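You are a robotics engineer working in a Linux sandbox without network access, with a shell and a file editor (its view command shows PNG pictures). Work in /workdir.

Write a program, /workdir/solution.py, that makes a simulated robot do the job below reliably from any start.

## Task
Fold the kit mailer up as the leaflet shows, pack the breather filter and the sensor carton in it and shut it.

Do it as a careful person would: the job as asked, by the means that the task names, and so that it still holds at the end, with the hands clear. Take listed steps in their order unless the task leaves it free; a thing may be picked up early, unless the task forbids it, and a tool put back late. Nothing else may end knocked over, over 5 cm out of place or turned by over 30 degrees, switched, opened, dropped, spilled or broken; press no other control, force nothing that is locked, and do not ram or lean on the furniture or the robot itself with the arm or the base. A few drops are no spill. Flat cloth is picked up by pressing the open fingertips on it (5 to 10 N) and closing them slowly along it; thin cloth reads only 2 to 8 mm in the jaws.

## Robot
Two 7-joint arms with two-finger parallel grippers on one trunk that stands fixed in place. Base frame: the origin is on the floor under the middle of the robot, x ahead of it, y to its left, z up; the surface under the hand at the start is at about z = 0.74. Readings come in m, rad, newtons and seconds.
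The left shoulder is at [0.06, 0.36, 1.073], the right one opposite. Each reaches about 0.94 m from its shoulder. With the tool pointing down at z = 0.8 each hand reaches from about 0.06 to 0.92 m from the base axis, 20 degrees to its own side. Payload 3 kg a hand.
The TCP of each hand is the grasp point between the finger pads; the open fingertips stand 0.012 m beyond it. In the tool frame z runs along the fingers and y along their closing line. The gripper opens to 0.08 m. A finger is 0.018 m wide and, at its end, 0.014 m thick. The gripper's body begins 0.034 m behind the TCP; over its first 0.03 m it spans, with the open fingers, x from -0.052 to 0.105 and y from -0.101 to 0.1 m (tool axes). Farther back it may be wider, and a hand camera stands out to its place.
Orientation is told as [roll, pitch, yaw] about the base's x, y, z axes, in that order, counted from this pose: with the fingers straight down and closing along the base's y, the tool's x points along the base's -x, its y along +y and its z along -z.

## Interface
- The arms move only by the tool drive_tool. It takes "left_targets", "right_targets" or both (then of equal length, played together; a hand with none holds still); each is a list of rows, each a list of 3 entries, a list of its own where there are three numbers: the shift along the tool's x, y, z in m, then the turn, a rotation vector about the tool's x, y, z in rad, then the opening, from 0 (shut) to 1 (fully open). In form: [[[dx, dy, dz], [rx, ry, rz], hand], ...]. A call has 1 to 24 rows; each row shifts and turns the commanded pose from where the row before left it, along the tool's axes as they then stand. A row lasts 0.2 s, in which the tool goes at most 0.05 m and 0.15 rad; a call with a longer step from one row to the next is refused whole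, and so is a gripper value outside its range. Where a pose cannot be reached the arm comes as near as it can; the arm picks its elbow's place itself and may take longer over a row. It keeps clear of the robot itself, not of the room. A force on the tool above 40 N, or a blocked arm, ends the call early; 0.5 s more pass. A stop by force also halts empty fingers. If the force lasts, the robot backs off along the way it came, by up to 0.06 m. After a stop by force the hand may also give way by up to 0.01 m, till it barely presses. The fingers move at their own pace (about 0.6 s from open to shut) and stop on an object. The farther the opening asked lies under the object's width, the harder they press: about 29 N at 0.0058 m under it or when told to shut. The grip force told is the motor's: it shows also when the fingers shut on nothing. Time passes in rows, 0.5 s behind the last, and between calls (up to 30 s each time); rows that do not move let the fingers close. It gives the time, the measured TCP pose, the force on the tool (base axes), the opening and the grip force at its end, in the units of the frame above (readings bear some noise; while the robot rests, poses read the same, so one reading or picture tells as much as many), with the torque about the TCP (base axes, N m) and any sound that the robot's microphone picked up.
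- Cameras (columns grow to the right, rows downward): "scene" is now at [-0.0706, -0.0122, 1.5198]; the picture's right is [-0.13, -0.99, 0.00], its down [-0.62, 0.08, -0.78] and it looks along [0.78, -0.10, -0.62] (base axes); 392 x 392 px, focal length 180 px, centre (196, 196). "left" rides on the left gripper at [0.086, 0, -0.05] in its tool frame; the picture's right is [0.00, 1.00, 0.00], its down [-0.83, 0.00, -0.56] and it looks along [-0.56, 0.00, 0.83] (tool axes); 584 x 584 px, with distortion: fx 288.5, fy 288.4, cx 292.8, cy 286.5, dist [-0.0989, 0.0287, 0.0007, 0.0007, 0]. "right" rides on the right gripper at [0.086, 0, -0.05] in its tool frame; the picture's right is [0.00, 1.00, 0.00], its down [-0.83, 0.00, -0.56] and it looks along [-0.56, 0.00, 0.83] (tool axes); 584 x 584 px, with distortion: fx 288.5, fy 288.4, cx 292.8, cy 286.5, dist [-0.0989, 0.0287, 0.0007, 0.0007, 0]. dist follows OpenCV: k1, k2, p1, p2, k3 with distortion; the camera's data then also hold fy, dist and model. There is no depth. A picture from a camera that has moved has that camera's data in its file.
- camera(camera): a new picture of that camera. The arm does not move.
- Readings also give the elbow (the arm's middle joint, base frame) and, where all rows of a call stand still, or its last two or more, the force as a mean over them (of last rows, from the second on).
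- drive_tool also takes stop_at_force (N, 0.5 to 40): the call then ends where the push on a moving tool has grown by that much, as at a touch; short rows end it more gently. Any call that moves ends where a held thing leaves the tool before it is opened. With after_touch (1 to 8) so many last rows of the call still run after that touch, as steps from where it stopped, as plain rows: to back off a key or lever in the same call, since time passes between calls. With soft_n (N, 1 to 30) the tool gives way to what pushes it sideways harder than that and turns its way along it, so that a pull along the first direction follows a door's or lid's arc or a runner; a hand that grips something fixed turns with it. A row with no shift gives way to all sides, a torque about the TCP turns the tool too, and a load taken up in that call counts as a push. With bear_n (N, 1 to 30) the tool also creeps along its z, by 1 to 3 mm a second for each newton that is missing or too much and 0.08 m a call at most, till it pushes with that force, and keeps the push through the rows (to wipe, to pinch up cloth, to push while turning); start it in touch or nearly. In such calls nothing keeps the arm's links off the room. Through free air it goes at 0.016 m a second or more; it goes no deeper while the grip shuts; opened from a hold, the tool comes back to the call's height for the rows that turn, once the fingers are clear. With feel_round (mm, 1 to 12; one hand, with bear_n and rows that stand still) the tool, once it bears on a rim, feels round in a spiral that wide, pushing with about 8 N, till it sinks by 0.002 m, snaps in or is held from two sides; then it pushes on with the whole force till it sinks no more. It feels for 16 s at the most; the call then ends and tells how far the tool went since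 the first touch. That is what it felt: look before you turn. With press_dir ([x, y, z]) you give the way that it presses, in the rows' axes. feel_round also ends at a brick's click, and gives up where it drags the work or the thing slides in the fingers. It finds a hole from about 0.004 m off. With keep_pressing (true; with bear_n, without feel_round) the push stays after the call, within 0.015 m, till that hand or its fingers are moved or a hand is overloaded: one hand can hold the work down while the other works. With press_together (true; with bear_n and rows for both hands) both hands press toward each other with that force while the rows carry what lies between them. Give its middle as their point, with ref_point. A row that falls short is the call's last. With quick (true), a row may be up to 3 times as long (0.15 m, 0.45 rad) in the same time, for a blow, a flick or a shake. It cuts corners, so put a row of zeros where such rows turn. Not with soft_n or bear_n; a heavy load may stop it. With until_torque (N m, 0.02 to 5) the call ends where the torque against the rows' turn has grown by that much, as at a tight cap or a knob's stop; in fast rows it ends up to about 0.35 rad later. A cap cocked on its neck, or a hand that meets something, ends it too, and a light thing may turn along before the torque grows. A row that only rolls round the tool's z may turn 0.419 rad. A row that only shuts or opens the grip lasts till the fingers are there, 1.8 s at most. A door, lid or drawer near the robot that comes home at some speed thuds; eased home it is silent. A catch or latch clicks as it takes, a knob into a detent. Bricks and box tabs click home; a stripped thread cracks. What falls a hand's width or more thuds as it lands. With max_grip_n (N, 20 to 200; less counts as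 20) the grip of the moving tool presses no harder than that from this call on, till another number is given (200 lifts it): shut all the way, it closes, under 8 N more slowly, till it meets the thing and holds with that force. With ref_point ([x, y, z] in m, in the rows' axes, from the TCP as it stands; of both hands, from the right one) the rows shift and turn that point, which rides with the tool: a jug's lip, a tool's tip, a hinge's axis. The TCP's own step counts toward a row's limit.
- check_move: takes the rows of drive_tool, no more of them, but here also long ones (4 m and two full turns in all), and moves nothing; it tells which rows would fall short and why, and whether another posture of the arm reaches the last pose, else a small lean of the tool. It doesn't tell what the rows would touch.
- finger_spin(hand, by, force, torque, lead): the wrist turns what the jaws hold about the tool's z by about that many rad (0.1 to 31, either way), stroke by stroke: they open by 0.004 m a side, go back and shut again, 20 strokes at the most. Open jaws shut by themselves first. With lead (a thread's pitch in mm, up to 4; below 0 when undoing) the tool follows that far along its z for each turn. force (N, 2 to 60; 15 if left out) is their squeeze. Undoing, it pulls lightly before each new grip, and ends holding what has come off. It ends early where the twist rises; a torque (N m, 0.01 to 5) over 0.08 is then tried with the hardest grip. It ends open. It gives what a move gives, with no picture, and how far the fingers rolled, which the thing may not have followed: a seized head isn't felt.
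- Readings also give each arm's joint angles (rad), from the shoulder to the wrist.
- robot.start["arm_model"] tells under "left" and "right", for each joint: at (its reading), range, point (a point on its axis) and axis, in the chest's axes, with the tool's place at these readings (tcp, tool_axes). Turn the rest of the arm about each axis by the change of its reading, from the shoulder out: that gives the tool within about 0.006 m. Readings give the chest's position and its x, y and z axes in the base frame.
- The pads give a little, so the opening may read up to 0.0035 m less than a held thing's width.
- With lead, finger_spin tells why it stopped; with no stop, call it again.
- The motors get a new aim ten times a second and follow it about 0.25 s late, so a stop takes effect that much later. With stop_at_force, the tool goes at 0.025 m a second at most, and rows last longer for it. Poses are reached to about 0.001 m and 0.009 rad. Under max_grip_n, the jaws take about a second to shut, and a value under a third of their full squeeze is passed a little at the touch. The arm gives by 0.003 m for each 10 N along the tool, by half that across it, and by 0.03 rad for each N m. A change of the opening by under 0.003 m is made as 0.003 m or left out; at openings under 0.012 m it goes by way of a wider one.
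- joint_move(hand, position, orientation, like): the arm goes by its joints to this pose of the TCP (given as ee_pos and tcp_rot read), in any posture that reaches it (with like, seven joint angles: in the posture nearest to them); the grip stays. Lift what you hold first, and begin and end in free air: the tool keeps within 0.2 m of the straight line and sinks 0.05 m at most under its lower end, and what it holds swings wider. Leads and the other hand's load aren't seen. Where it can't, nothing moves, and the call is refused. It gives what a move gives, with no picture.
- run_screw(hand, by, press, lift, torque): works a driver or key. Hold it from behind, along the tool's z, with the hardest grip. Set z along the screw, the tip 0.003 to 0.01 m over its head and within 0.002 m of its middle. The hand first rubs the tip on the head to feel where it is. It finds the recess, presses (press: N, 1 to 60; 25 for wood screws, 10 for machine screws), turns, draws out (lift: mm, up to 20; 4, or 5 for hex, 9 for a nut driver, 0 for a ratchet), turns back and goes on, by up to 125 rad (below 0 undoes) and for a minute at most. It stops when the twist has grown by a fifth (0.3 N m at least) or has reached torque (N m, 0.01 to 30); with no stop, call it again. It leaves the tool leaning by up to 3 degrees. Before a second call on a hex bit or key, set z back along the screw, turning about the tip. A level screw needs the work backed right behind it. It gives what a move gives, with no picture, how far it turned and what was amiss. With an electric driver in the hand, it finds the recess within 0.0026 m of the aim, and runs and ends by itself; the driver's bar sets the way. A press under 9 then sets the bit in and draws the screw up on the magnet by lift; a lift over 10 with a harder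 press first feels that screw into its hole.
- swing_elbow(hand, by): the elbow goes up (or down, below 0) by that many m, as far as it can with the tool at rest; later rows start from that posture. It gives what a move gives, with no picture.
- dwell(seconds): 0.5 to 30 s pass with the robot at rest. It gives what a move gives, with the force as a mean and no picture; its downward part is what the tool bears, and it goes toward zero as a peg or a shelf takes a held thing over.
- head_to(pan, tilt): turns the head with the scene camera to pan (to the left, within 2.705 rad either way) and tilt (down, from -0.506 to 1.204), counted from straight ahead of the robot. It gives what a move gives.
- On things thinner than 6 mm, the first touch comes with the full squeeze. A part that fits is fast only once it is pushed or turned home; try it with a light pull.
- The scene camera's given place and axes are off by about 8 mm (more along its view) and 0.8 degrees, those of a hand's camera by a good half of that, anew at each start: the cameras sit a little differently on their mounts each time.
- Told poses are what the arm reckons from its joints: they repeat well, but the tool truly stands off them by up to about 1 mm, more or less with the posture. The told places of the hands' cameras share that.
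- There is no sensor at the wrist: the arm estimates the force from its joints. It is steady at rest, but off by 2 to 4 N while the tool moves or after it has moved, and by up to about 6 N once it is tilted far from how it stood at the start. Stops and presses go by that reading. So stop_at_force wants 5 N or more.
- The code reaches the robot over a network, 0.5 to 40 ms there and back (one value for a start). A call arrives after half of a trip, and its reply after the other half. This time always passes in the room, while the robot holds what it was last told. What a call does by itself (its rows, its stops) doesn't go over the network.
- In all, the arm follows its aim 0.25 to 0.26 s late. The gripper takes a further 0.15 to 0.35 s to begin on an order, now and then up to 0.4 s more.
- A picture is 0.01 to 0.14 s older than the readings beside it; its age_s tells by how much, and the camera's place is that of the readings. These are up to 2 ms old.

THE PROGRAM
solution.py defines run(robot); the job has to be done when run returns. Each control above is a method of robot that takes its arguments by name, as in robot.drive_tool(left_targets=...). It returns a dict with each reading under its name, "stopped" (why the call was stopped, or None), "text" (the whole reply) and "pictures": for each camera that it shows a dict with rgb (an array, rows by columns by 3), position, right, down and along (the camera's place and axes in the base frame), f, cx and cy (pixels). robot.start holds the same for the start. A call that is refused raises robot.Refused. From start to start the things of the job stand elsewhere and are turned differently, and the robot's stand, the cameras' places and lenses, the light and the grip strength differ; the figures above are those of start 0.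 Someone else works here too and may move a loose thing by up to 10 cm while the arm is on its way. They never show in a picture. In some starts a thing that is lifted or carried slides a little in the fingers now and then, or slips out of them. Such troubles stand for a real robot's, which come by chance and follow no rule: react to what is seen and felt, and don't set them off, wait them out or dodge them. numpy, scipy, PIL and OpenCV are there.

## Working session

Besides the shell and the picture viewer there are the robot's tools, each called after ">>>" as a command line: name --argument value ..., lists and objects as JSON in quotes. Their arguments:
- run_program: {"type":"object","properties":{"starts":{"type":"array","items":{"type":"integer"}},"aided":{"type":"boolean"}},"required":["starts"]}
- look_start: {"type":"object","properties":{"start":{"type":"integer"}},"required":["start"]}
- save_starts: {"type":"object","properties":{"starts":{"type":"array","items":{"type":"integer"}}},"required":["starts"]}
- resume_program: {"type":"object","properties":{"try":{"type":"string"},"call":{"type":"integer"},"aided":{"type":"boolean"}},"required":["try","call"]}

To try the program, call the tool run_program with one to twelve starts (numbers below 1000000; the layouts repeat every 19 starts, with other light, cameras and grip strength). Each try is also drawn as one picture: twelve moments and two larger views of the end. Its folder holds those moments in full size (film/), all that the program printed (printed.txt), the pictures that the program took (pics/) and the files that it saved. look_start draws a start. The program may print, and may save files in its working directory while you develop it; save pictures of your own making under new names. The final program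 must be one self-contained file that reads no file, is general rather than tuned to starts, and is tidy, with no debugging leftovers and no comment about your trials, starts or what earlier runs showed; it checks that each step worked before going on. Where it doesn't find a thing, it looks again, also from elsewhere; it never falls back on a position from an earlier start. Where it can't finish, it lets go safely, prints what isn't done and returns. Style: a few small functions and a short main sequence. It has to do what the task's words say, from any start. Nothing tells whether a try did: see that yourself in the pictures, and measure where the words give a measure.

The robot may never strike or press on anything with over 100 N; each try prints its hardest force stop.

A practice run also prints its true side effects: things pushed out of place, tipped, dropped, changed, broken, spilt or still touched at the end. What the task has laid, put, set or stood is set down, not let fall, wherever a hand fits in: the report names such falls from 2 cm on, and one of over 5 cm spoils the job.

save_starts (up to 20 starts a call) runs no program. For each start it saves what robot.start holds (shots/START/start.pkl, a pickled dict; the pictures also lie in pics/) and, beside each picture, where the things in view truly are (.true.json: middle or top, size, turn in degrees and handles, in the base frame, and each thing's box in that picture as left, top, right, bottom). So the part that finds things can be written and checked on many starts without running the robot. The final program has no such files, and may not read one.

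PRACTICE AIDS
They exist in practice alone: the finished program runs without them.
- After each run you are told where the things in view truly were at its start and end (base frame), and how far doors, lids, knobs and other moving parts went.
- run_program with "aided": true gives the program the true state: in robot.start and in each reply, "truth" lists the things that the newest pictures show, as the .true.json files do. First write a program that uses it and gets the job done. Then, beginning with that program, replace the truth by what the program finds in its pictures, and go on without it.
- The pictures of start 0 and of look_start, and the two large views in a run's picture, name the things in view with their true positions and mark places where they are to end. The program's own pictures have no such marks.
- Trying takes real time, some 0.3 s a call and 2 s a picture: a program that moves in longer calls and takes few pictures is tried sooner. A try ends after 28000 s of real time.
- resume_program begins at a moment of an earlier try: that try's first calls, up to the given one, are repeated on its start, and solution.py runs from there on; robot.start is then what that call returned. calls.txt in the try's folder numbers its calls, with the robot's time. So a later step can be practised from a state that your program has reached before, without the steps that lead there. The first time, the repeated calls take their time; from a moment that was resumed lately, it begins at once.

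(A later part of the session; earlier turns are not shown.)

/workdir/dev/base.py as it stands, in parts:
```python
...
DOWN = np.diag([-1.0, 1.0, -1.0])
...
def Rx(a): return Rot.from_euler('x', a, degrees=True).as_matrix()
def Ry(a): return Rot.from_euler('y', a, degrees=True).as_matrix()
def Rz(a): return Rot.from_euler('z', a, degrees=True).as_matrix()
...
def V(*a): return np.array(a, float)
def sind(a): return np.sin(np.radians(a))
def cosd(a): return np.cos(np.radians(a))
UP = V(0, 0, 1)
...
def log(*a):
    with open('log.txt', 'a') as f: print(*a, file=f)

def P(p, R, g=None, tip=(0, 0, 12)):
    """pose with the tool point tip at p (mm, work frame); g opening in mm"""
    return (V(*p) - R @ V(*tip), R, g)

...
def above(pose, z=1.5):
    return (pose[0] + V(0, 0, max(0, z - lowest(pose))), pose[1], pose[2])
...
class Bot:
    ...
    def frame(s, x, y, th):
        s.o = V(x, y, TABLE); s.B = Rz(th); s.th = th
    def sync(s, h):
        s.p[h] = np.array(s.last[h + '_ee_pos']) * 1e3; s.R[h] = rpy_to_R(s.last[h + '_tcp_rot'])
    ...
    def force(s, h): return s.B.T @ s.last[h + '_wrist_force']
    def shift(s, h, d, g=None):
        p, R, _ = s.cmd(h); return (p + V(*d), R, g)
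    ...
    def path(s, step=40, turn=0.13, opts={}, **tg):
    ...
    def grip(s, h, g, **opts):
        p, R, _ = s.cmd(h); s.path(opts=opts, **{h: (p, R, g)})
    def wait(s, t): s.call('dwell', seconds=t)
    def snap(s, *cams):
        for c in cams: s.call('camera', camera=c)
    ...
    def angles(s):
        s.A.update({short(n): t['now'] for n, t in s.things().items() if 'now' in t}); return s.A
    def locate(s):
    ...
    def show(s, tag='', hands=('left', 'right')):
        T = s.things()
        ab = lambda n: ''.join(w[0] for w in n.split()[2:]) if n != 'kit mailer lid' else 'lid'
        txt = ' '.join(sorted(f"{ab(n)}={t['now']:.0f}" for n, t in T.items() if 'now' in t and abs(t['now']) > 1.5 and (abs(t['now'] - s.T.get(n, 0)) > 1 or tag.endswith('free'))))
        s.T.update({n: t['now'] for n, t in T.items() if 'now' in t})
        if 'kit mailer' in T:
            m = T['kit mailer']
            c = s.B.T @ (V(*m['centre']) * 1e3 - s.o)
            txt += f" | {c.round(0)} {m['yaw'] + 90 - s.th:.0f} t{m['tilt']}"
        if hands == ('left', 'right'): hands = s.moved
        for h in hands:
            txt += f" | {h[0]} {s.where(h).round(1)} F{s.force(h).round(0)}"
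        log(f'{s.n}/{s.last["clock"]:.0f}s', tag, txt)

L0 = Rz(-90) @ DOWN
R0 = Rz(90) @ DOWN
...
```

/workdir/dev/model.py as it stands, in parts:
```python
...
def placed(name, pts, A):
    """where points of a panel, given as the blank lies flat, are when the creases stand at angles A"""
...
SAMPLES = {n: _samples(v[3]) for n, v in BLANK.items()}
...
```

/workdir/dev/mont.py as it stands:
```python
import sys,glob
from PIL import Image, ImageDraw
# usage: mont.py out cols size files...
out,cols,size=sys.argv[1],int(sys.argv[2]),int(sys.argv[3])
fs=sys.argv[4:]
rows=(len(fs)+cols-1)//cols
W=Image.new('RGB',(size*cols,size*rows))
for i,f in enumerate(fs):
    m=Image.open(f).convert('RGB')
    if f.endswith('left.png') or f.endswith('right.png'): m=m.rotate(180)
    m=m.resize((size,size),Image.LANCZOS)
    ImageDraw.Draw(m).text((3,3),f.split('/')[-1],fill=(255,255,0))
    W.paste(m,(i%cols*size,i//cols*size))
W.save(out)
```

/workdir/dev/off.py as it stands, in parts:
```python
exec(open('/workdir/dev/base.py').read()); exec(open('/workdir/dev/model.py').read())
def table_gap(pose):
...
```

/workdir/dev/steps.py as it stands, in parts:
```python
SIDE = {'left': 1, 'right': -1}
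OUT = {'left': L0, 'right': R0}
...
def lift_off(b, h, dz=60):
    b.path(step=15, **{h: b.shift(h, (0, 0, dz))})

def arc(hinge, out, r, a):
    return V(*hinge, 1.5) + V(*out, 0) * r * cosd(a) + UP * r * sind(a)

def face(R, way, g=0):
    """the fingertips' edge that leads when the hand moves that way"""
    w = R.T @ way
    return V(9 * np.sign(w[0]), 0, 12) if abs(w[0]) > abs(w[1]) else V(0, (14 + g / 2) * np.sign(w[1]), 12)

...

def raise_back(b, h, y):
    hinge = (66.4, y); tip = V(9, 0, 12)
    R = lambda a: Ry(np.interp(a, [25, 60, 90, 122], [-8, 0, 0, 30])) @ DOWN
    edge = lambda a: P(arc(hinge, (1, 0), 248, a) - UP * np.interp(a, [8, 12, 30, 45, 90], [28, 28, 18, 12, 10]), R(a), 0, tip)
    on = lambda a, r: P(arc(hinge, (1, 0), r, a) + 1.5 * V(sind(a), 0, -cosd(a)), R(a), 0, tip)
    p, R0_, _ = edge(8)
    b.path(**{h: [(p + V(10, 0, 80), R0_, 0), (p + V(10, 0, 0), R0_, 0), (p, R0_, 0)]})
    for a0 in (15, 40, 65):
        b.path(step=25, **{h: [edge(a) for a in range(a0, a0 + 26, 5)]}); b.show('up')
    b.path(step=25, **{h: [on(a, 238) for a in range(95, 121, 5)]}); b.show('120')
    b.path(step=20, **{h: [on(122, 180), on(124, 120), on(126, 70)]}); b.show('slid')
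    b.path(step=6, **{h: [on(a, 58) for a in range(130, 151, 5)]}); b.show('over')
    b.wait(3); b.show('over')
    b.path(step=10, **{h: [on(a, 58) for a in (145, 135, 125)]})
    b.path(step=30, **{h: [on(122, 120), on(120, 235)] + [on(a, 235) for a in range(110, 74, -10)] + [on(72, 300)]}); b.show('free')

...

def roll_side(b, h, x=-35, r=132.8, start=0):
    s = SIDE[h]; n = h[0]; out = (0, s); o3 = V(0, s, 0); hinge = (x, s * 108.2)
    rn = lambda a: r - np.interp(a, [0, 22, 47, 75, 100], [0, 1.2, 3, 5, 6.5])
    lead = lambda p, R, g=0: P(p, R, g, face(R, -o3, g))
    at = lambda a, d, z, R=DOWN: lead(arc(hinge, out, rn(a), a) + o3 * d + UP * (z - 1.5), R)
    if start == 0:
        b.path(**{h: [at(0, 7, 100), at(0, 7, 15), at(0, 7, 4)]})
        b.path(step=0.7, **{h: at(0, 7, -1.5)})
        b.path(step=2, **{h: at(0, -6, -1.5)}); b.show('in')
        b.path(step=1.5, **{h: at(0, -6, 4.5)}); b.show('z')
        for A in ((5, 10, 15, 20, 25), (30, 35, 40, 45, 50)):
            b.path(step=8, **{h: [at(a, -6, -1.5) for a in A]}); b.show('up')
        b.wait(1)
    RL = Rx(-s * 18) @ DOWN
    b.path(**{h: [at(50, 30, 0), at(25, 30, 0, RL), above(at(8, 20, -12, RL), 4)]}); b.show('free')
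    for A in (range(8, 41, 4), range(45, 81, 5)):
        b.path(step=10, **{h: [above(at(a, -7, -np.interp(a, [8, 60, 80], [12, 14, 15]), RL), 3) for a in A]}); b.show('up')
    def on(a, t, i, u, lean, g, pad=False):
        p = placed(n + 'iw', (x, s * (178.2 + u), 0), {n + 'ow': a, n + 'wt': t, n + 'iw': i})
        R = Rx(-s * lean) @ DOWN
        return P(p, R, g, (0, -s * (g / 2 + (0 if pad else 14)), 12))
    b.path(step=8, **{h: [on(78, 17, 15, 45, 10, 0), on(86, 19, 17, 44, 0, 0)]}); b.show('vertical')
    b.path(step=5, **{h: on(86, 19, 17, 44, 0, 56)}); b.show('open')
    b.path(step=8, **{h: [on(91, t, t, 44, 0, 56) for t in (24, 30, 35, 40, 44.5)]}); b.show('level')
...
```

View /workdir/runs/040_start0/film.png

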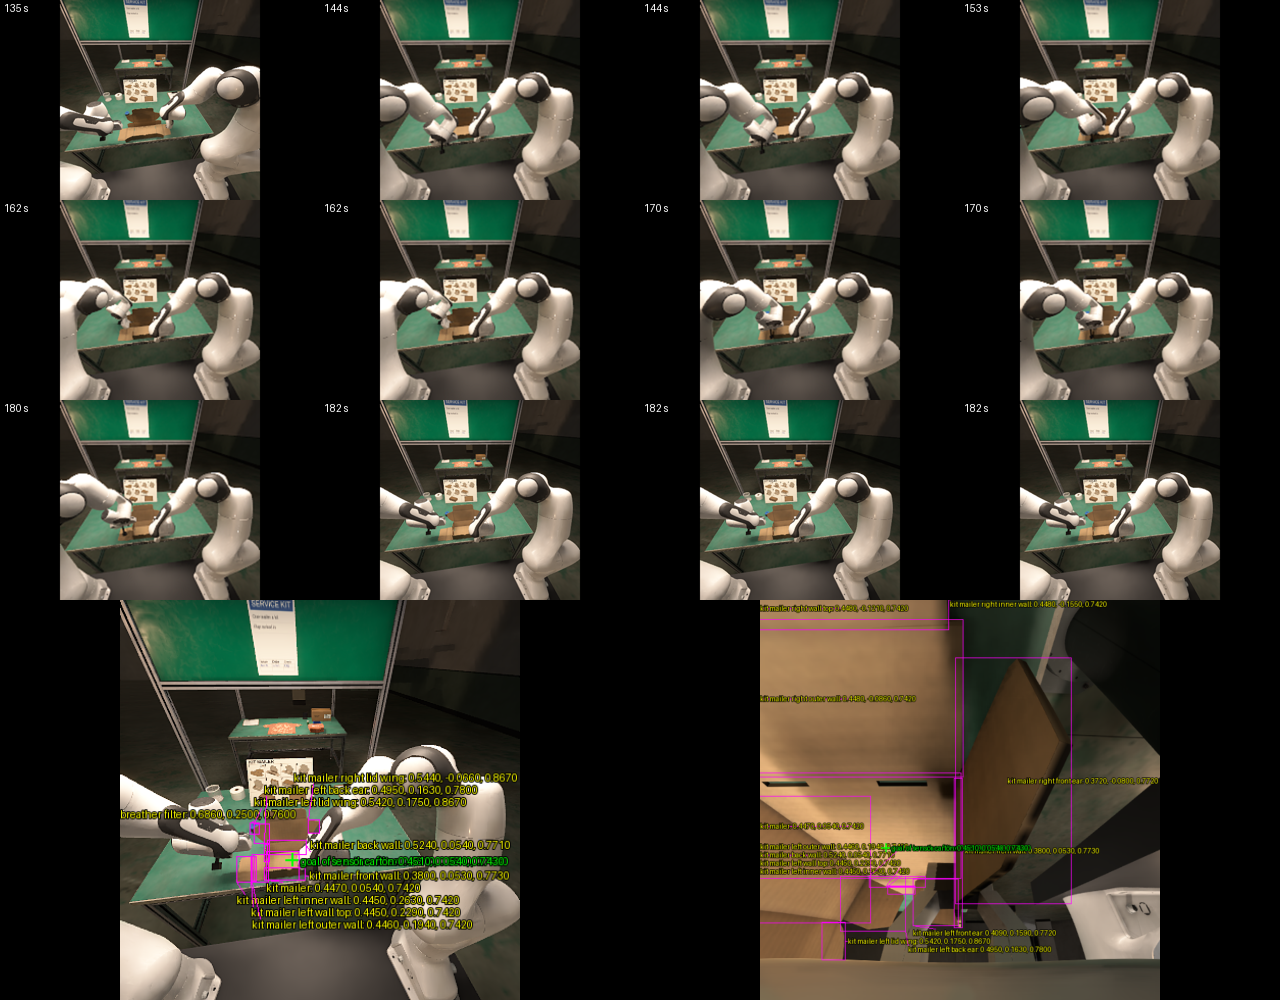

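```bash
cd /workdir; python3 - <<'EOF'
import pickle,numpy as np
s=pickle.load(open('shots/0/start.pkl','rb'))
print([k for k in s])
m=s['arm_model']['left']
print(type(m), m if not isinstance(m,dict) else {k:v for k,v in m.items()})
EOF
```

```text
['stopped', 'text', 'clock', 'left_ee_pos', 'left_tcp_rot', 'left_wrist_force', 'left_moment', 'left_gripper_width', 'left_gripper_force', 'left_joint angles', 'left_elbow', 'right_ee_pos', 'right_tcp_rot', 'right_wrist_force', 'right_moment', 'right_gripper_width', 'right_gripper_force', 'right_joint angles', 'right_elbow', 'chest position', 'chest axes', 'head pan, tilt', 'pictures', 'arm_model']
<class 'dict'> {'at': [0.21014, -0.30194, 0.14137, 2.45411, 0.04939, 0.98698, 0.31643], 'range': [[-2.86234, 2.86234], [-1.72788, 1.72788], [-2.86234, 2.86234], [0.10472, 3.03687], [-2.86234, 2.86234], [-0.57596, 3.12414], [-3.64774, 2.07694]], 'point': [[0.06, 0.36, 0.0], [0.06, 0.36, 0.0], [-0.0319, 0.3796, 0.3017], [0.042, 0.352, 0.326], [0.3882, 0.2338, 0.1831], [0.3882, 0.2338, 0.1831], [0.4718, 0.2064, 0.0761]], 'axis': [[0.0, 0.0, -1.0], [0.2086, 0.978, 0.0], [0.2908, -0.062, -0.9548], [0.3381, 0.9402, 0.0419], [-0.7927, 0.2605, 0.5511], [0.3127, 0.9499, 0.0008], [-0.0004, -0.0007, 1.0]], 'slides': [False, False, False, False, False, False, False], 'tcp': [0.4719, 0.2064, -0.0239], 'tool_axes': [[-1.0, 0.0016, -0.0004], [0.0016, 1.0, 0.0007], [0.0004, 0.0007, -1.0]]}
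```

```bash
cd /workdir; python3 - <<'EOF'
import pickle,numpy as np
s=pickle.load(open('shots/0/start.pkl','rb'))
am=s['arm_model']
open('dev/model.py','a').write('''
ARM = %r
def fk(h, q):
    m = ARM[h]; R = np.eye(3); t = np.zeros(3); pts = []; axes = []
    for p, a, q0, qi in zip(m['point'], m['axis'], m['at'], q):
        p, a = R @ V(*p) * 1e3 + t, R @ V(*a); a /= np.linalg.norm(a)
        pts.append(p + V(0, 0, 1073)); axes.append(a)
        D = Rot.from_rotvec(a * (qi - q0)).as_matrix(); R = D @ R; t = D @ (t - p) + p
    return pts, axes, R @ V(*m['tcp']) * 1e3 + t + V(0, 0, 1073), R @ np.array(m['tool_axes']).T
def seg_gap(pts, a, c, r):
    u = np.clip((pts - a) @ (c - a) / ((c - a) @ (c - a)), 0, 1)
    return np.linalg.norm(pts - a - u[:, None] * (c - a), axis=1).min() - r
def arm_gaps(b, h):
    pts, ax, tcp, R = fk(h, b.last[h + '_joint angles']); w = pts[4]; z = R[:, 2]
    caps = {'l6': (tcp - 180 * z, tcp - 250 * z, 45), 'w+': (w, w + 80 * ax[5], 52), 'w-': (w, w - 80 * ax[5], 52), 'fore': (w, pts[3], 45)}
    out = []
    for k, (a, c, r) in caps.items():
        d, n = min((seg_gap(placed(n, SAMPLES[n], b.angles()) @ b.B.T + b.o, a, c, r), n) for n in SAMPLES)
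        if d < 25: out.append(f'{h[0]}.{k}/{n}={d:.0f}')
    return ' '.join(out)
''' % {h:{k:am[h][k] for k in ('at','point','axis','tcp','tool_axes','range')} for h in am})
s=open('dev/base.py').read()
s=s.replace("""F{s.force(h).round(0)}"
""","""F{s.force(h).round(0)} {arm_gaps(s, h)}"
""")
open('dev/base.py','w').write(s)
EOF
cat > dev/e14.py <<'EOF'
def main(b):
    b.frame(446, 53.5, 0.5)
    b.p['right'][2] -= 6; b.warn = False
    b.moved = ['left']
    for k in range(1): b.wait(0.5); b.show('x'); log(b.last['left_joint angles'], b.last['left_elbow']); log([(b.B.T @ (p - b.o)).round() for p in fk('left', b.last['left_joint angles'])[0]])
    b.snap('scene', 'right')
EOF
./mk e14; sed -n 95,101p runs/040_start0/calls.txt
```

```text
95 161.6 s drive_tool
96 163.9 s drive_tool
97 168.1 s drive_tool
98 169.2 s drive_tool
99 170.3 s drive_tool
100 171.4 s drive_tool
101 172.8 s drive_tool
```

>>> resume_program --try "040_start0" --call 98 --aided true

```text
start 0: the program ran to its end; ended at 170 s after 3 calls; force stops 0; side effects: sk box front is still touched; sk box left back ear is still touched; sk box flap is still touched; picture: runs/043_start0/film.png
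truly, at the start (base frame, m): kit mailer middle [0.53, 0.05, 0.741], turned -93.0 degrees; breather filter middle [0.686, 0.25, 0.76], turned 163.0 degrees; kit mailer inside top [0.534, 0.05, 0.743], turned -93.0 degrees; sensor carton middle [0.662, -0.178, 0.754], turned 0.0 degrees; kit mailer right back ear middle [0.62, -0.089, 0.741], turned to 0.0 degrees (shut 90.0, open 0.0); kit mailer right inner wall middle [0.519, -0.159, 0.741], turned to 0.0 degrees (shut 90.0, open 0.0); kit mailer right wall top middle [0.521, -0.124, 0.741], turned to 0.0 degrees (shut 90.0, open 0.0); kit mailer right lid wing middle [0.72, -0.08, 0.741], turned to 0.0 degrees (shut 90.0, open 0.0); kit mailer right outer wall middle [0.523, -0.09, 0.741], turned to 0.0 degrees (shut 90.0, open 0.0); kit mailer left front ear middle [0.44, 0.19, 0.741], turned to -0.0 degrees (shut 90.0, open 0.0); kit mailer left outer wall middle [0.537, 0.19, 0.741], turned to 0.0 degrees (shut 90.0, open 0.0); kit mailer left wall top middle [0.538, 0.225, 0.741], turned to 0.0 degrees (shut 90.0, open 0.0); kit mailer left inner wall middle [0.54, 0.259, 0.741], turned to 0.0 degrees (shut 90.0, open 0.0); kit mailer back wall middle [0.628, 0.045, 0.741], turned to -0.0 degrees (shut 90.0, open 0.0); kit mailer right front ear middle [0.426, -0.08, 0.741], turned to -0.0 degrees (shut 90.0, open 0.0); kit mailer lid middle [0.724, 0.041, 0.741], turned to -0.0 degrees (shut 90.0, open 0.0)
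truly, at the end (base frame, m): kit mailer middle [0.449, 0.052, 0.741], turned -91.0 degrees; kit mailer inside top [0.453, 0.052, 0.743], turned -91.0 degrees; sensor carton middle [0.662, -0.178, 0.754], turned 0.0 degrees; kit mailer left back ear middle [0.495, 0.152, 0.777], turned to 98.5 degrees (shut 90.0, open 0.0); kit mailer left front ear middle [0.414, 0.158, 0.772], turned to 89.0 degrees (shut 90.0, open 0.0); kit mailer left outer wall middle [0.452, 0.192, 0.742], turned to 0.1 degrees (shut 90.0, open 0.0); kit mailer right front ear middle [0.371, -0.08, 0.772], turned to -17.2 degrees (shut 90.0, open 0.0); kit mailer left wall top middle [0.452, 0.227, 0.742], turned to 0.1 degrees (shut 90.0, open 0.0); kit mailer front wall middle [0.382, 0.053, 0.773], turned to 90.1 degrees (shut 90.0, open 0.0); kit mailer left lid wing middle [0.524, 0.171, 0.869], turned to 1.5 degrees (shut 90.0, open 0.0); kit mailer right outer wall middle [0.446, -0.088, 0.742], turned to 0.3 degrees (shut 90.0, open 0.0); kit mailer left inner wall middle [0.453, 0.261, 0.742], turned to 0.1 degrees (shut 90.0, open 0.0); kit mailer right wall top middle [0.445, -0.123, 0.742], turned to -0.2 degrees (shut 90.0, open 0.0); kit mailer back wall middle [0.522, 0.051, 0.772], turned to 78.1 degrees (shut 90.0, open 0.0); kit mailer lid middle [0.522, 0.051, 0.868], turned to 17.1 degrees (shut 90.0, open 0.0); kit mailer right back ear middle [0.521, -0.084, 0.771], turned to -4.3 degrees (shut 90.0, open 0.0)
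truly, parts that move: kit mailer right back ear turns from 90 (shut) to 0 (open) degrees: 0 at the start, -4.3 to 0 on the way, -4.3 at the end; kit mailer right inner wall turns from 90 (shut) to 0 (open) degrees: 0 at the start, 0 to 0.2 on the way, 0.2 at the end; kit mailer right wall top turns from 90 (shut) to 0 (open) degrees: 0 at the start, -0.2 to 0 on the way, -0.2 at the end; kit mailer right lid wing turns from 90 (shut) to 0 (open) degrees: 0 at the start, 0 to 1.1 on the way, 1.1 at the end; kit mailer right outer wall turns from 90 (shut) to 0 (open) degrees: 0 at the start, 0 to 0.3 on the way, 0.3 at the end; kit mailer left front ear turns from 90 (shut) to 0 (open) degrees: -0 at the start, -0 to 89 on the way, 89 at the end; kit mailer left outer wall turns from 90 (shut) to 0 (open) degrees: 0 at the start, 0 to 0.2 on the way, 0.1 at the end; kit mailer left wall top turns from 90 (shut) to 0 (open) degrees: 0 at the start, 0 to 0.1 on the way, 0.1 at the end
```

```bash
cd /workdir; ./lg; D=$(ls -d runs/* | tail -1); python3 dev/mont.py /tmp/m.png 2 700 $D/pics/*scene.png $D/pics/*right.png
```

```text
runs/043_start0
1/170s x bw=78 fw=90 lbe=98 lfe=89 lid=17 rbe=-4 rfe=-17 | [ 3. -2.  1.] -2 t0 | l [ 23.  108.1  40.4] F[2. 1. 0.] l.w-/tf=-1
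[0.614, 0.391, -0.031, 2.382, 2.25, 0.068, -1.59] [0.2219, 0.2488, 1.3341]
[array([-383.,  310.,  333.]), array([-383.,  310.,  333.]), array([-285.,  240.,  625.]), array([-222.,  197.,  594.]), array([-41.,  80., 265.]), array([-41.,  80., 265.]), array([-11., 137., 143.])]
```

View /tmp/m.png

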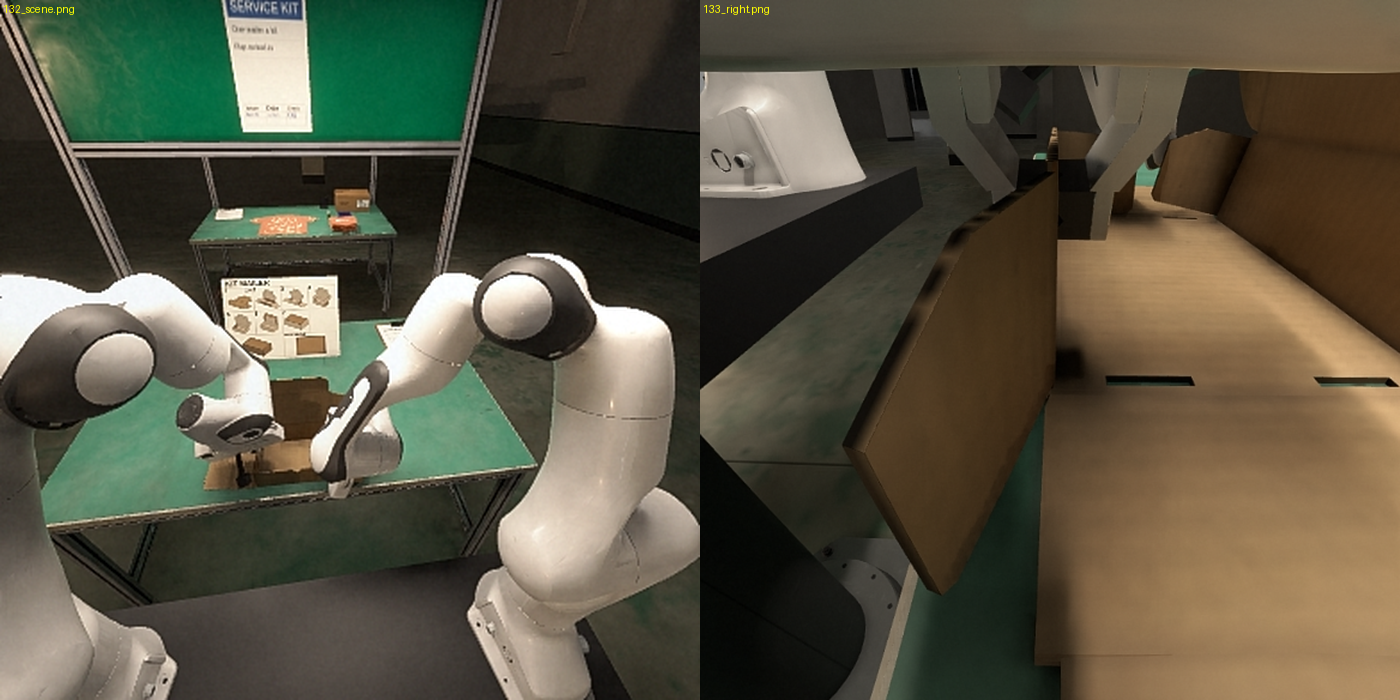

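```bash
cd /workdir; sed -i "s/'w+': (w, w + 80 \* ax\[5\], 52), //" dev/model.py; cat > dev/e14.py <<'EOF'
def main(b):
    b.frame(447, 54, 0)
    b.p['right'][2] -= 6; b.warn = False
    top = lambda a, d: P(arc((66.4, 40), (1, 0), 232, a) + V(d, 0, 0), DOWN, 0)
    A = lambda: log('   ', b.angles()['bw'], b.angles()['lid'])
    b.path(left=[P((0, 240, 300), DOWN, 0), P((150, 40, 290), DOWN, 0), top(70, 12)]); b.show('behind'); A()
    for a in (90, 100, 110):
        b.path(step=15, left=[top(k, 12) for k in range(75, a + 1, 5)]); b.wait(1); A()
        b.path(step=15, left=[top(k, 12) for k in range(a, 69, -5)]); A(); b.wait(4); A()
    b.path(left=[P((150, 40, 290), DOWN, 0), P((20, 40, 290), DOWN, 0), top(100, -12)]); A()
    for a in (72, 66):
        b.path(step=15, left=[top(k, -12) for k in range(96, a - 1, -6)]); b.wait(1); A()
        b.path(step=15, left=[top(k, -12) for k in range(a, 101, 6)]); A(); b.wait(4); A()
EOF
./mk e14
```

```text
(no output)
```

>>> resume_program --try "040_start0" --call 109 --aided true

```text
start 0: the program ran to its end; ended at 246 s after 22 calls; force stops 0; side effects: sk box front is still touched; picture: runs/044_start0/film.png
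truly, at the start (base frame, m): kit mailer middle [0.53, 0.05, 0.741], turned -93.0 degrees; breather filter middle [0.686, 0.25, 0.76], turned 163.0 degrees; kit mailer inside top [0.534, 0.05, 0.743], turned -93.0 degrees; sensor carton middle [0.662, -0.178, 0.754], turned 0.0 degrees; kit mailer right back ear middle [0.62, -0.089, 0.741], turned to 0.0 degrees (shut 90.0, open 0.0); kit mailer right inner wall middle [0.519, -0.159, 0.741], turned to 0.0 degrees (shut 90.0, open 0.0); kit mailer right wall top middle [0.521, -0.124, 0.741], turned to 0.0 degrees (shut 90.0, open 0.0); kit mailer right lid wing middle [0.72, -0.08, 0.741], turned to 0.0 degrees (shut 90.0, open 0.0); kit mailer right outer wall middle [0.523, -0.09, 0.741], turned to 0.0 degrees (shut 90.0, open 0.0); kit mailer left front ear middle [0.44, 0.19, 0.741], turned to -0.0 degrees (shut 90.0, open 0.0); kit mailer left outer wall middle [0.537, 0.19, 0.741], turned to 0.0 degrees (shut 90.0, open 0.0); kit mailer left wall top middle [0.538, 0.225, 0.741], turned to 0.0 degrees (shut 90.0, open 0.0); kit mailer left inner wall middle [0.54, 0.259, 0.741], turned to 0.0 degrees (shut 90.0, open 0.0); kit mailer back wall middle [0.628, 0.045, 0.741], turned to -0.0 degrees (shut 90.0, open 0.0); kit mailer right front ear middle [0.426, -0.08, 0.741], turned to -0.0 degrees (shut 90.0, open 0.0); kit mailer lid middle [0.724, 0.041, 0.741], turned to -0.0 degrees (shut 90.0, open 0.0)
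truly, at the end (base frame, m): kit mailer middle [0.445, 0.054, 0.742], turned -89.0 degrees; breather filter middle [0.686, 0.25, 0.76], turned 163.0 degrees; kit mailer inside top [0.449, 0.054, 0.743], turned -89.0 degrees; kit mailer right front ear middle [0.371, -0.08, 0.772], turned to -17.2 degrees (shut 90.0, open 0.0); kit mailer front wall middle [0.379, 0.054, 0.773], turned to 90.4 degrees (shut 90.0, open 0.0); kit mailer right outer wall middle [0.447, -0.086, 0.742], turned to 0.4 degrees (shut 90.0, open 0.0); kit mailer right wall top middle [0.447, -0.121, 0.742], turned to -0.2 degrees (shut 90.0, open 0.0); kit mailer tuck flap middle [0.602, 0.056, 0.942], turned to 1.1 degrees (shut 90.0, open 0.0); kit mailer right inner wall middle [0.447, -0.155, 0.742], turned to 0.2 degrees (shut 90.0, open 0.0); kit mailer lid middle [0.569, 0.055, 0.855], turned to 10.9 degrees (shut 90.0, open 0.0); kit mailer back wall middle [0.529, 0.055, 0.768], turned to 57.9 degrees (shut 90.0, open 0.0); kit mailer left lid wing middle [0.568, 0.176, 0.857], turned to 1.4 degrees (shut 90.0, open 0.0); kit mailer left front ear middle [0.408, 0.159, 0.772], turned to 89.0 degrees (shut 90.0, open 0.0); kit mailer right lid wing middle [0.57, -0.065, 0.857], turned to 1.1 degrees (shut 90.0, open 0.0); kit mailer left back ear middle [0.502, 0.164, 0.783], turned to 82.3 degrees (shut 90.0, open 0.0); kit mailer left outer wall middle [0.444, 0.194, 0.742], turned to 0.3 degrees (shut 90.0, open 0.0)
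truly, parts that move: kit mailer right back ear turns from 90 (shut) to 0 (open) degrees: 0 at the start, 0 to 0 on the way, 0 at the end; kit mailer right inner wall turns from 90 (shut) to 0 (open) degrees: 0 at the start, 0 to 0.2 on the way, 0.2 at the end; kit mailer right wall top turns from 90 (shut) to 0 (open) degrees: 0 at the start, -0.2 to 0 on the way, -0.2 at the end; kit mailer right lid wing turns from 90 (shut) to 0 (open) degrees: 0 at the start, 0 to 1.1 on the way, 1.1 at the end; kit mailer right outer wall turns from 90 (shut) to 0 (open) degrees: 0 at the start, 0 to 0.4 on the way, 0.4 at the end; kit mailer left front ear turns from 90 (shut) to 0 (open) degrees: -0 at the start, -0 to 89 on the way, 89 at the end; kit mailer left outer wall turns from 90 (shut) to 0 (open) degrees: 0 at the start, 0 to 0.4 on the way, 0.3 at the end; kit mailer left wall top turns from 90 (shut) to 0 (open) degrees: 0 at the start, 0 to 0 on the way, 0 at the end
```

```bash
cd /workdir; ./lg
```

```text
runs/044_start0
1/185s behind bw=70 fw=90 lbe=82 lfe=89 lid=12 rfe=-17 | [-1.  0.  2.] 0 t0 | l [157.9  39.  220.2] F[ 1. -1. -1.] 
    70.1 11.8
    80.3 11.8
    80.3 11.8
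    80.3 11.8
    89.7 12.7
    80.8 12.7
    80.7 12.7
    92.0 18.0
    81.0 13.8
    80.7 13.7
    80.5 13.7
    63.1 11.6
    63.1 11.6
    63.1 11.6
    57.7 10.9
    57.8 10.9
    57.9 10.9
```

```bash
cd /workdir; cat > dev/e15.py <<'EOF'
def main(b):
    b.snap('scene'); b.locate()
    at = lambda z: dict(left=P((0, 200, z), DOWN, 0), right=P((0, -200, z), DOWN, 0))
    b.path(**at(120)); b.path(**at(20)); b.path(step=5, **at(7))
    for z in (1.0, 0.0):
        b.path(step=1, **at(z)); b.show('pressed')
    x, y, th = b.o[0], b.o[1], b.th
    for d in ((-50, 0, 0), (-50, -30, 25), (-70, 0, -20), (-70, 0, 0)):
        b.frame(x + d[0], y + d[1], th + d[2])
        b.path(step=8, **at(0)); b.show('dragged')
    b.path(step=5, **at(30)); b.show('free')
EOF
./mk e15
```

```text
(no output)
```

>>> run_program --starts '[0]' --aided true

```text
start 0: the program ran to its end; ended at 14 s after 12 calls; force stops 1, the hardest at 59 N; side effects: sk box left inner is still touched; picture: runs/045_start0/film.png
truly, at the start (base frame, m): kit mailer middle [0.53, 0.05, 0.741], turned -93.0 degrees; breather filter middle [0.686, 0.25, 0.76], turned 163.0 degrees; kit mailer inside top [0.534, 0.05, 0.743], turned -93.0 degrees; sensor carton middle [0.662, -0.178, 0.754], turned 0.0 degrees; kit mailer right back ear middle [0.62, -0.089, 0.741], turned to 0.0 degrees (shut 90.0, open 0.0); kit mailer right inner wall middle [0.519, -0.159, 0.741], turned to 0.0 degrees (shut 90.0, open 0.0); kit mailer right wall top middle [0.521, -0.124, 0.741], turned to 0.0 degrees (shut 90.0, open 0.0); kit mailer right lid wing middle [0.72, -0.08, 0.741], turned to 0.0 degrees (shut 90.0, open 0.0); kit mailer right outer wall middle [0.523, -0.09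, 0.741], turned to 0.0 degrees (shut 90.0, open 0.0); kit mailer left front ear middle [0.44, 0.19, 0.741], turned to -0.0 degrees (shut 90.0, open 0.0); kit mailer left outer wall middle [0.537, 0.19, 0.741], turned to 0.0 degrees (shut 90.0, open 0.0); kit mailer left wall top middle [0.538, 0.225, 0.741], turned to 0.0 degrees (shut 90.0, open 0.0); kit mailer left inner wall middle [0.54, 0.259, 0.741], turned to 0.0 degrees (shut 90.0, open 0.0); kit mailer back wall middle [0.628, 0.045, 0.741], turned to -0.0 degrees (shut 90.0, open 0.0); kit mailer right front ear middle [0.426, -0.08, 0.741], turned to -0.0 degrees (shut 90.0, open 0.0); kit mailer lid middle [0.724, 0.041, 0.741], turned to -0.0 degrees (shut 90.0, open 0.0)
truly, at the end (base frame, m): kit mailer middle [0.478, 0.041, 0.742], turned -93.0 degrees; kit mailer inside top [0.482, 0.04, 0.743], turned -93.0 degrees; sensor carton middle [0.662, -0.178, 0.754], turned 0.0 degrees; kit mailer left wall top middle [0.486, 0.215, 0.742], turned to -0.0 degrees (shut 90.0, open 0.0); kit mailer right wall top middle [0.47, -0.134, 0.741], turned to -0.1 degrees (shut 90.0, open 0.0); kit mailer right inner wall middle [0.468, -0.168, 0.741], turned to 0.1 degrees (shut 90.0, open 0.0); kit mailer left inner wall middle [0.487, 0.25, 0.741], turned to -0.0 degrees (shut 90.0, open 0.0); kit mailer left outer wall middle [0.484, 0.18, 0.742], turned to 0.0 degrees (shut 90.0, open 0.0); kit mailer right outer wall middle [0.471, -0.099, 0.742], turned to 0.0 degrees (shut 90.0, open 0.0); kit mailer left front ear middle [0.387, 0.18, 0.742], turned to 0.0 degrees (shut 90.0, open 0.0); kit mailer right front ear middle [0.375, -0.09, 0.742], turned to 0.0 degrees (shut 90.0, open 0.0); kit mailer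 right back ear middle [0.568, -0.099, 0.742], turned to 0.0 degrees (shut 90.0, open 0.0); kit mailer left back ear middle [0.581, 0.171, 0.742], turned to 0.0 degrees (shut 90.0, open 0.0); kit mailer front wall middle [0.38, 0.045, 0.742], turned to 0.0 degrees (shut 90.0, open 0.0); kit mailer right lid wing middle [0.668, -0.089, 0.742], turned to 0.0 degrees (shut 90.0, open 0.0); kit mailer back wall middle [0.576, 0.036, 0.742], turned to -0.0 degrees (shut 90.0, open 0.0)
truly, parts that move: kit mailer right back ear turns from 90 (shut) to 0 (open) degrees: 0 at the start, 0 to 0 on the way, 0 at the end; kit mailer right inner wall turns from 90 (shut) to 0 (open) degrees: 0 at the start, 0 to 0.1 on the way, 0.1 at the end; kit mailer right wall top turns from 90 (shut) to 0 (open) degrees: 0 at the start, -0.1 to 0 on the way, -0.1 at the end; kit mailer right lid wing turns from 90 (shut) to 0 (open) degrees: 0 at the start, 0 to 0 on the way, 0 at the end; kit mailer right outer wall turns from 90 (shut) to 0 (open) degrees: 0 at the start, 0 to 0 on the way, 0 at the end; kit mailer left front ear turns from 90 (shut) to 0 (open) degrees: -0 at the start, -0 to -0 on the way, 0 at the end; kit mailer left outer wall turns from 90 (shut) to 0 (open) degrees: 0 at the start, 0 to 0 on the way, 0 at the end; kit mailer left wall top turns from 90 (shut) to 0 (open) degrees: 0 at the start, 0 to 0 on the way, -0 at the end
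```

```bash
cd /workdir; ./lg
```

```text
runs/045_start0
located [529.7  50.1] -2.9
5/6s pressed  | [ 0. -0.  2.] -0 t0 | l [  0.  200.4   3.5] F[-1.  1.  6.]  | r [   0.7 -199.5    3.4] F[-1. -0.  5.] 
6/6s pressed  | [ 0. -0.  2.] -0 t0 | l [  0.  200.4   3.5] F[-2.  1.  8.]  | r [   0.7 -199.5    3.4] F[-2. -1.  7.] 
7/8s dragged  | [8. 0. 2.] -1 t0 | l [  1.7 199.7   3.5] F[3. 1. 6.]  | r [   3.1 -200.2    3.3] F[ 4. -1.  7.] 
8/11s dragged  | [12.  2.  2.] -5 t0 | l [  2.  198.5   3.3] F[ 3. -3.  7.]  | r [   0.  -198.9    3.1] F[-4.  5. 10.] 
   ! stopped in row 13 (left hand): the force on the tool passed its limit at 59 N (the readings are from after the stop); the commanded pose is now the measured one
9/14s STOP  | [20. -1.  2.] 20 t0 | l [-52.3 161.8   3.4] F[-1. -1.  2.]  | r [  85.1 -180.8    3.3] F[-5. -3. 14.] 
```

```bash
cd /workdir; python3 - <<'EOF'
s=open('dev/steps.py').read()
a=s.index('def raise_back'); c=s.index('def roll_side')
s=s[:a]+'''def prise(b, h, R, hinge, out, rn, top, push):
    o3 = V(*out, 0); tip = face(R, -o3)
    at = lambda a, d, z: P(arc(hinge, out, rn(a), a) + o3 * d + UP * (z - 1.5), R, 0, tip)
    b.path(**{h: [at(0, 7, 80), at(0, 7, 15), at(0, 7, 4)]})
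    b.path(step=0.7, **{h: at(0, 7, -1.5)})
    b.path(step=2, **{h: at(0, -push, -1.5)}); b.show('in')
    b.path(step=1.5, **{h: at(0, -push, 4.5)})
    A = np.linspace(0, top, 11)[1:]
    for i in (0, 5):
        b.path(step=rn(0) / 15, **{h: [at(a, -push, -1.5) for a in A[i:i + 5]]}); b.show('up')
    b.wait(1)
    b.path(**{h: at(top, 30 + rn(0) * (1 - cosd(top)), 0)}); b.show('free')

def raise_back(b, h, y, top=163):
    hinge = (66.4, y); tip = V(9, 0, 12)
    rn = lambda a: np.interp(a, [0, 16, 37, 50, 63, 77, 90], [249.1, 248.5, 247, 245, 242.5, 240, 238])
    prise(b, h, Ry(-4) @ OUT[h], hinge, (1, 0), rn, 35, 7)
    R = lambda a: Ry(np.interp(a, [25, 60, 90, 122], [-4, 0, 0, 30])) @ DOWN
    edge = lambda a: above(P(arc(hinge, (1, 0), rn(a) + 2, a) - UP * np.interp(a, [8, 12, 30, 45, 90], [24, 24, 18, 12, 10]), R(a), 0, tip), 2)
    on = lambda a, r: P(arc(hinge, (1, 0), r, a) + 1.5 * V(sind(a), 0, -cosd(a)), R(a), 0, tip)
    p, R0_, _ = edge(5)
    b.path(**{h: [(p + V(12, 0, 100), R0_, 0), (p + V(12, 0, 5), R0_, 0)]}); b.path(step=4, **{h: [(p + V(12, 0, 0), R0_, 0), (p - V(4, 0, 0), R0_, 0)]})
    b.warn = False
    for a0 in (10, 35, 60):
        b.path(step=20, **{h: [edge(a) for a in range(a0, a0 + 26, 5)]}); b.show('up')
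    b.path(step=25, **{h: [on(a, 236) for a in range(95, 121, 5)]}); b.show('120')
    b.path(step=20, **{h: [on(122, 180), on(124, 120), on(126, 70)]}); b.show('slid')
    b.path(step=5, **{h: [on(a, 56) for a in range(130, 151, 5)]}); b.show('over')
    for a in np.linspace(154, top, 3):
        b.path(step=2, **{h: on(a, 56)}); b.wait(1); b.show('over')
    b.wait(2); b.show('over')
    b.path(step=10, **{h: [on(a, 58) for a in (145, 135, 125)]})
    b.path(step=30, **{h: [on(122, 120), on(120, 235)] + [on(a, 235) for a in range(110, 74, -10)] + [on(72, 300)]}); b.show('free')
    b.warn = True

def fold_ear(b, h, back, top=166):
    s = SIDE[h]; k = 1 if back else -1
    def at(e, dz=0):
        d, n = V(-k * sind(e), s * cosd(e), 0), V(k * cosd(e), s * sind(e), 0)
        R = Rx(-s * 15) @ DOWN
        if back:
            turn, tx, ty = (np.interp(e, [25, 45, 65, 90, 130], v) for v in ([0, 45, 90, 90, 90], [30, 25, 18, 15, 12], [0, 0, 4, 4, 4]))
            R = Rx(-s * tx) @ Ry(-ty) @ Rz(s * turn) @ OUT[h]
        reach = 1.5 + 9 * abs(R[:, 0] @ n) + 14 * abs(R[:, 1] @ n)
        rho = np.interp(e, [30, 90], [48, 42])
        lean = np.interp(e, [100, 160], [0, 8]) if back else 0
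        return P(V(k * 66.4 + lean, s * 105, np.interp(e, [-10, 40, 90], [22, 30, 34]) + dz) + rho * d + reach * n, R, 0)
    e0 = -38
    p, R, _ = at(e0)
    b.path(**{h: [(p + V(0, s * 50, 75), R, 0), (p, R, 0)]})
    b.warn = False
    b.path(step=10, **{h: [at(e) for e in np.arange(e0, 27, 8)]}); b.show('ear26')
    b.path(step=10, **{h: [at(e) for e in np.arange(34, 91, 8)]}); b.show('ear90')
    b.path(step=8, **{h: [at(e) for e in np.linspace(95, top, 10)]}); b.show('ear'); b.wait(1.5)
    b.path(step=15, **{h: [at(e) for e in np.linspace(top, 70, 6)] + [at(70, 50)]}); b.show('ear free')
    b.warn = True

def pinch_front(b, h, y, press=6):
    R = Rx(-SIDE[h] * 20) @ OUT[h]
    b.path(**{h: [P((-76, 2.5 * y, 130), R, 60), P((-76, y, 100), R, 60), P((-76, y, 43), R, 60)]})
    b.path(step=3, **{h: P((-66.4, y, 43), R, 20)}); b.grip(h, 0); b.show('pinched', [h]); log(b.last[h + '_gripper_width'])
    b.path(step=1.5, **{h: b.shift(h, (0, 0, -press))}); b.show('down', [h])

def let_go(b, h, press=6):
    b.path(step=2, **{h: b.shift(h, (0, 0, press))}); b.grip(h, 30); lift_off(b, h, 50)
    b.path(**{h: b.shift(h, (-20, SIDE[h] * 150, 40))})

def right_back(b, h):
    s = SIDE[h]; R = OUT[h]; at = lambda x, z=160: P((x, s * 138, z), R, 0)
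    b.path(**{h: [P((40, s * 240, 200), R, 0), at(175, 215), at(175)]})
    b.warn = False
    b.path(step=10, **{h: at(50)}); b.show('pushed')
    b.path(**{h: [at(110), at(110, 215), P((0, s * 240, 200), R, 0)]}); b.show('free')
    b.warn = True

'''+s[c:]
a=s.index("    if start == 0:"); c=s.index("    RL = Rx(-s * 18)")
s=s[:a]+"    if start == 0: prise(b, h, DOWN, hinge, out, rn, 50, 6)\n"+s[c:]
s=s.replace("[at(50, 30, 0), at(25, 30, 0, RL)","[at(25, 40, 0, RL)")
s=s.replace("    for A in (range(8, 41, 4)","    b.warn = False\n    for A in (range(8, 41, 4)")
open('dev/steps.py','w').write(s)
EOF
cat > dev/e16.py <<'EOF'
def main(b):
    b.frame(448, 54, -0.5)
    b.path(left=[P((-30, 60, 100), DOWN, 0), P((-30, 60, 45), DOWN, 0)])
    b.path(step=5, left=P((-73, 60, 45), DOWN, 0)); lift_off(b, 'left'); b.show('front out')
    b.path(left=P((300, -30, 120), L0, 0))
    raise_back(b, 'left', -50)
    b.path(left=[P((100, 250, 290), DOWN, 0), P((-80, 250, 150), L0, 0)])
    lift_off(b, 'right', 110); b.sync('right'); b.path(right=P((-100, -250, 130), DOWN, 0)); b.snap('scene'); b.locate()
    pinch_front(b, 'left', 75)
    fold_ear(b, 'right', False)
    b.path(right=P((-30, -270, 130), Rx(30) @ R0, 0))
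    fold_ear(b, 'right', True)
    b.path(right=P((-40, -240, 130), R0, 0)); let_go(b, 'left'); b.snap('scene'); b.locate()
    pinch_front(b, 'right', -75)
    b.path(left=P((-100, 250, 130), DOWN, 0))
    fold_ear(b, 'left', False)
    b.path(left=P((-30, 270, 130), Rx(-30) @ L0, 0))
    fold_ear(b, 'left', True)
    right_back(b, 'left'); b.snap('scene')
    roll_side(b, 'left')
EOF
./mk e16
```

```text
(no output)
```

>>> resume_program --try "033_start0" --call 51 --aided true

```text
start 0: the program ran to its end; ended at 211 s after 68 calls; force stops 0; side effects: sk box front is still touched; sk box left front ear is still touched; picture: runs/046_start0/film.png
truly, at the start (base frame, m): kit mailer middle [0.53, 0.05, 0.741], turned -93.0 degrees; breather filter middle [0.686, 0.25, 0.76], turned 163.0 degrees; kit mailer inside top [0.534, 0.05, 0.743], turned -93.0 degrees; sensor carton middle [0.662, -0.178, 0.754], turned 0.0 degrees; kit mailer right back ear middle [0.62, -0.089, 0.741], turned to 0.0 degrees (shut 90.0, open 0.0); kit mailer right inner wall middle [0.519, -0.159, 0.741], turned to 0.0 degrees (shut 90.0, open 0.0); kit mailer right wall top middle [0.521, -0.124, 0.741], turned to 0.0 degrees (shut 90.0, open 0.0); kit mailer right lid wing middle [0.72, -0.08, 0.741], turned to 0.0 degrees (shut 90.0, open 0.0); kit mailer right outer wall middle [0.523, -0.09, 0.741], turned to 0.0 degrees (shut 90.0, open 0.0); kit mailer left front ear middle [0.44, 0.19, 0.741], turned to -0.0 degrees (shut 90.0, open 0.0); kit mailer left outer wall middle [0.537, 0.19, 0.741], turned to 0.0 degrees (shut 90.0, open 0.0); kit mailer left wall top middle [0.538, 0.225, 0.741], turned to 0.0 degrees (shut 90.0, open 0.0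); kit mailer left inner wall middle [0.54, 0.259, 0.741], turned to 0.0 degrees (shut 90.0, open 0.0); kit mailer back wall middle [0.628, 0.045, 0.741], turned to -0.0 degrees (shut 90.0, open 0.0); kit mailer right front ear middle [0.426, -0.08, 0.741], turned to -0.0 degrees (shut 90.0, open 0.0); kit mailer lid middle [0.724, 0.041, 0.741], turned to -0.0 degrees (shut 90.0, open 0.0)
truly, at the end (base frame, m): kit mailer middle [0.44, 0.055, 0.742], turned -90.0 degrees; kit mailer inside top [0.444, 0.055, 0.743], turned -90.0 degrees; kit mailer left front ear middle [0.398, 0.143, 0.772], turned to 122.9 degrees (shut 90.0, open 0.0); kit mailer right front ear middle [0.404, -0.051, 0.772], turned to 89.6 degrees (shut 90.0, open 0.0); kit mailer left outer wall middle [0.439, 0.195, 0.742], turned to 0.6 degrees (shut 90.0, open 0.0); kit mailer front wall middle [0.373, 0.054, 0.773], turned to 90.2 degrees (shut 90.0, open 0.0); kit mailer left wall top middle [0.438, 0.23, 0.742], turned to 0.1 degrees (shut 90.0, open 0.0); kit mailer right outer wall middle [0.441, -0.085, 0.742], turned to 0.2 degrees (shut 90.0, open 0.0); kit mailer left back ear middle [0.522, 0.189, 0.769], turned to -19.3 degrees (shut 90.0, open 0.0); kit mailer left inner wall middle [0.438, 0.264, 0.743], turned to -0.0 degrees (shut 90.0, open 0.0); kit mailer right back ear middle [0.486, -0.057, 0.778], turned to 76.3 degrees (shut 90.0, open 0.0); kit mailer right wall top middle [0.441, -0.12, 0.742], turned to -0.1 degrees (shut 90.0, open 0.0); kit mailer left lid wing middle [0.521, 0.176, 0.869], turned to -0.0 degrees (shut 90.0, open 0.0); kit mailer back wall middle [0.514, 0.055, 0.772], turned to 76.3 degrees (shut 90.0, open 0.0); kit mailer right lid wing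 middle [0.502, -0.054, 0.869], turned to 58.6 degrees (shut 90.0, open 0.0); kit mailer right inner wall middle [0.441, -0.154, 0.742], turned to 0.2 degrees (shut 90.0, open 0.0)
truly, parts that move: kit mailer right back ear turns from 90 (shut) to 0 (open) degrees: 0 at the start, -49.9 to 138.6 on the way, 76.3 at the end; kit mailer right inner wall turns from 90 (shut) to 0 (open) degrees: 0 at the start, 0 to 1.2 on the way, 0.2 at the end; kit mailer right wall top turns from 90 (shut) to 0 (open) degrees: 0 at the start, -0.3 to 0.7 on the way, -0.1 at the end; kit mailer right lid wing turns from 90 (shut) to 0 (open) degrees: 0 at the start, 0 to 115.9 on the way, 58.6 at the end; kit mailer right outer wall turns from 90 (shut) to 0 (open) degrees: 0 at the start, -1.8 to 0.6 on the way, 0.2 at the end; kit mailer left front ear turns from 90 (shut) to 0 (open) degrees: -0 at the start, -17.2 to 122.9 on the way, 122.9 at the end; kit mailer left outer wall turns from 90 (shut) to 0 (open) degrees: 0 at the start, 0 to 1 on the way, 0.6 at the end; kit mailer left wall top turns from 90 (shut) to 0 (open) degrees: 0 at the start, 0 to 0.1 on the way, 0.1 at the end
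```

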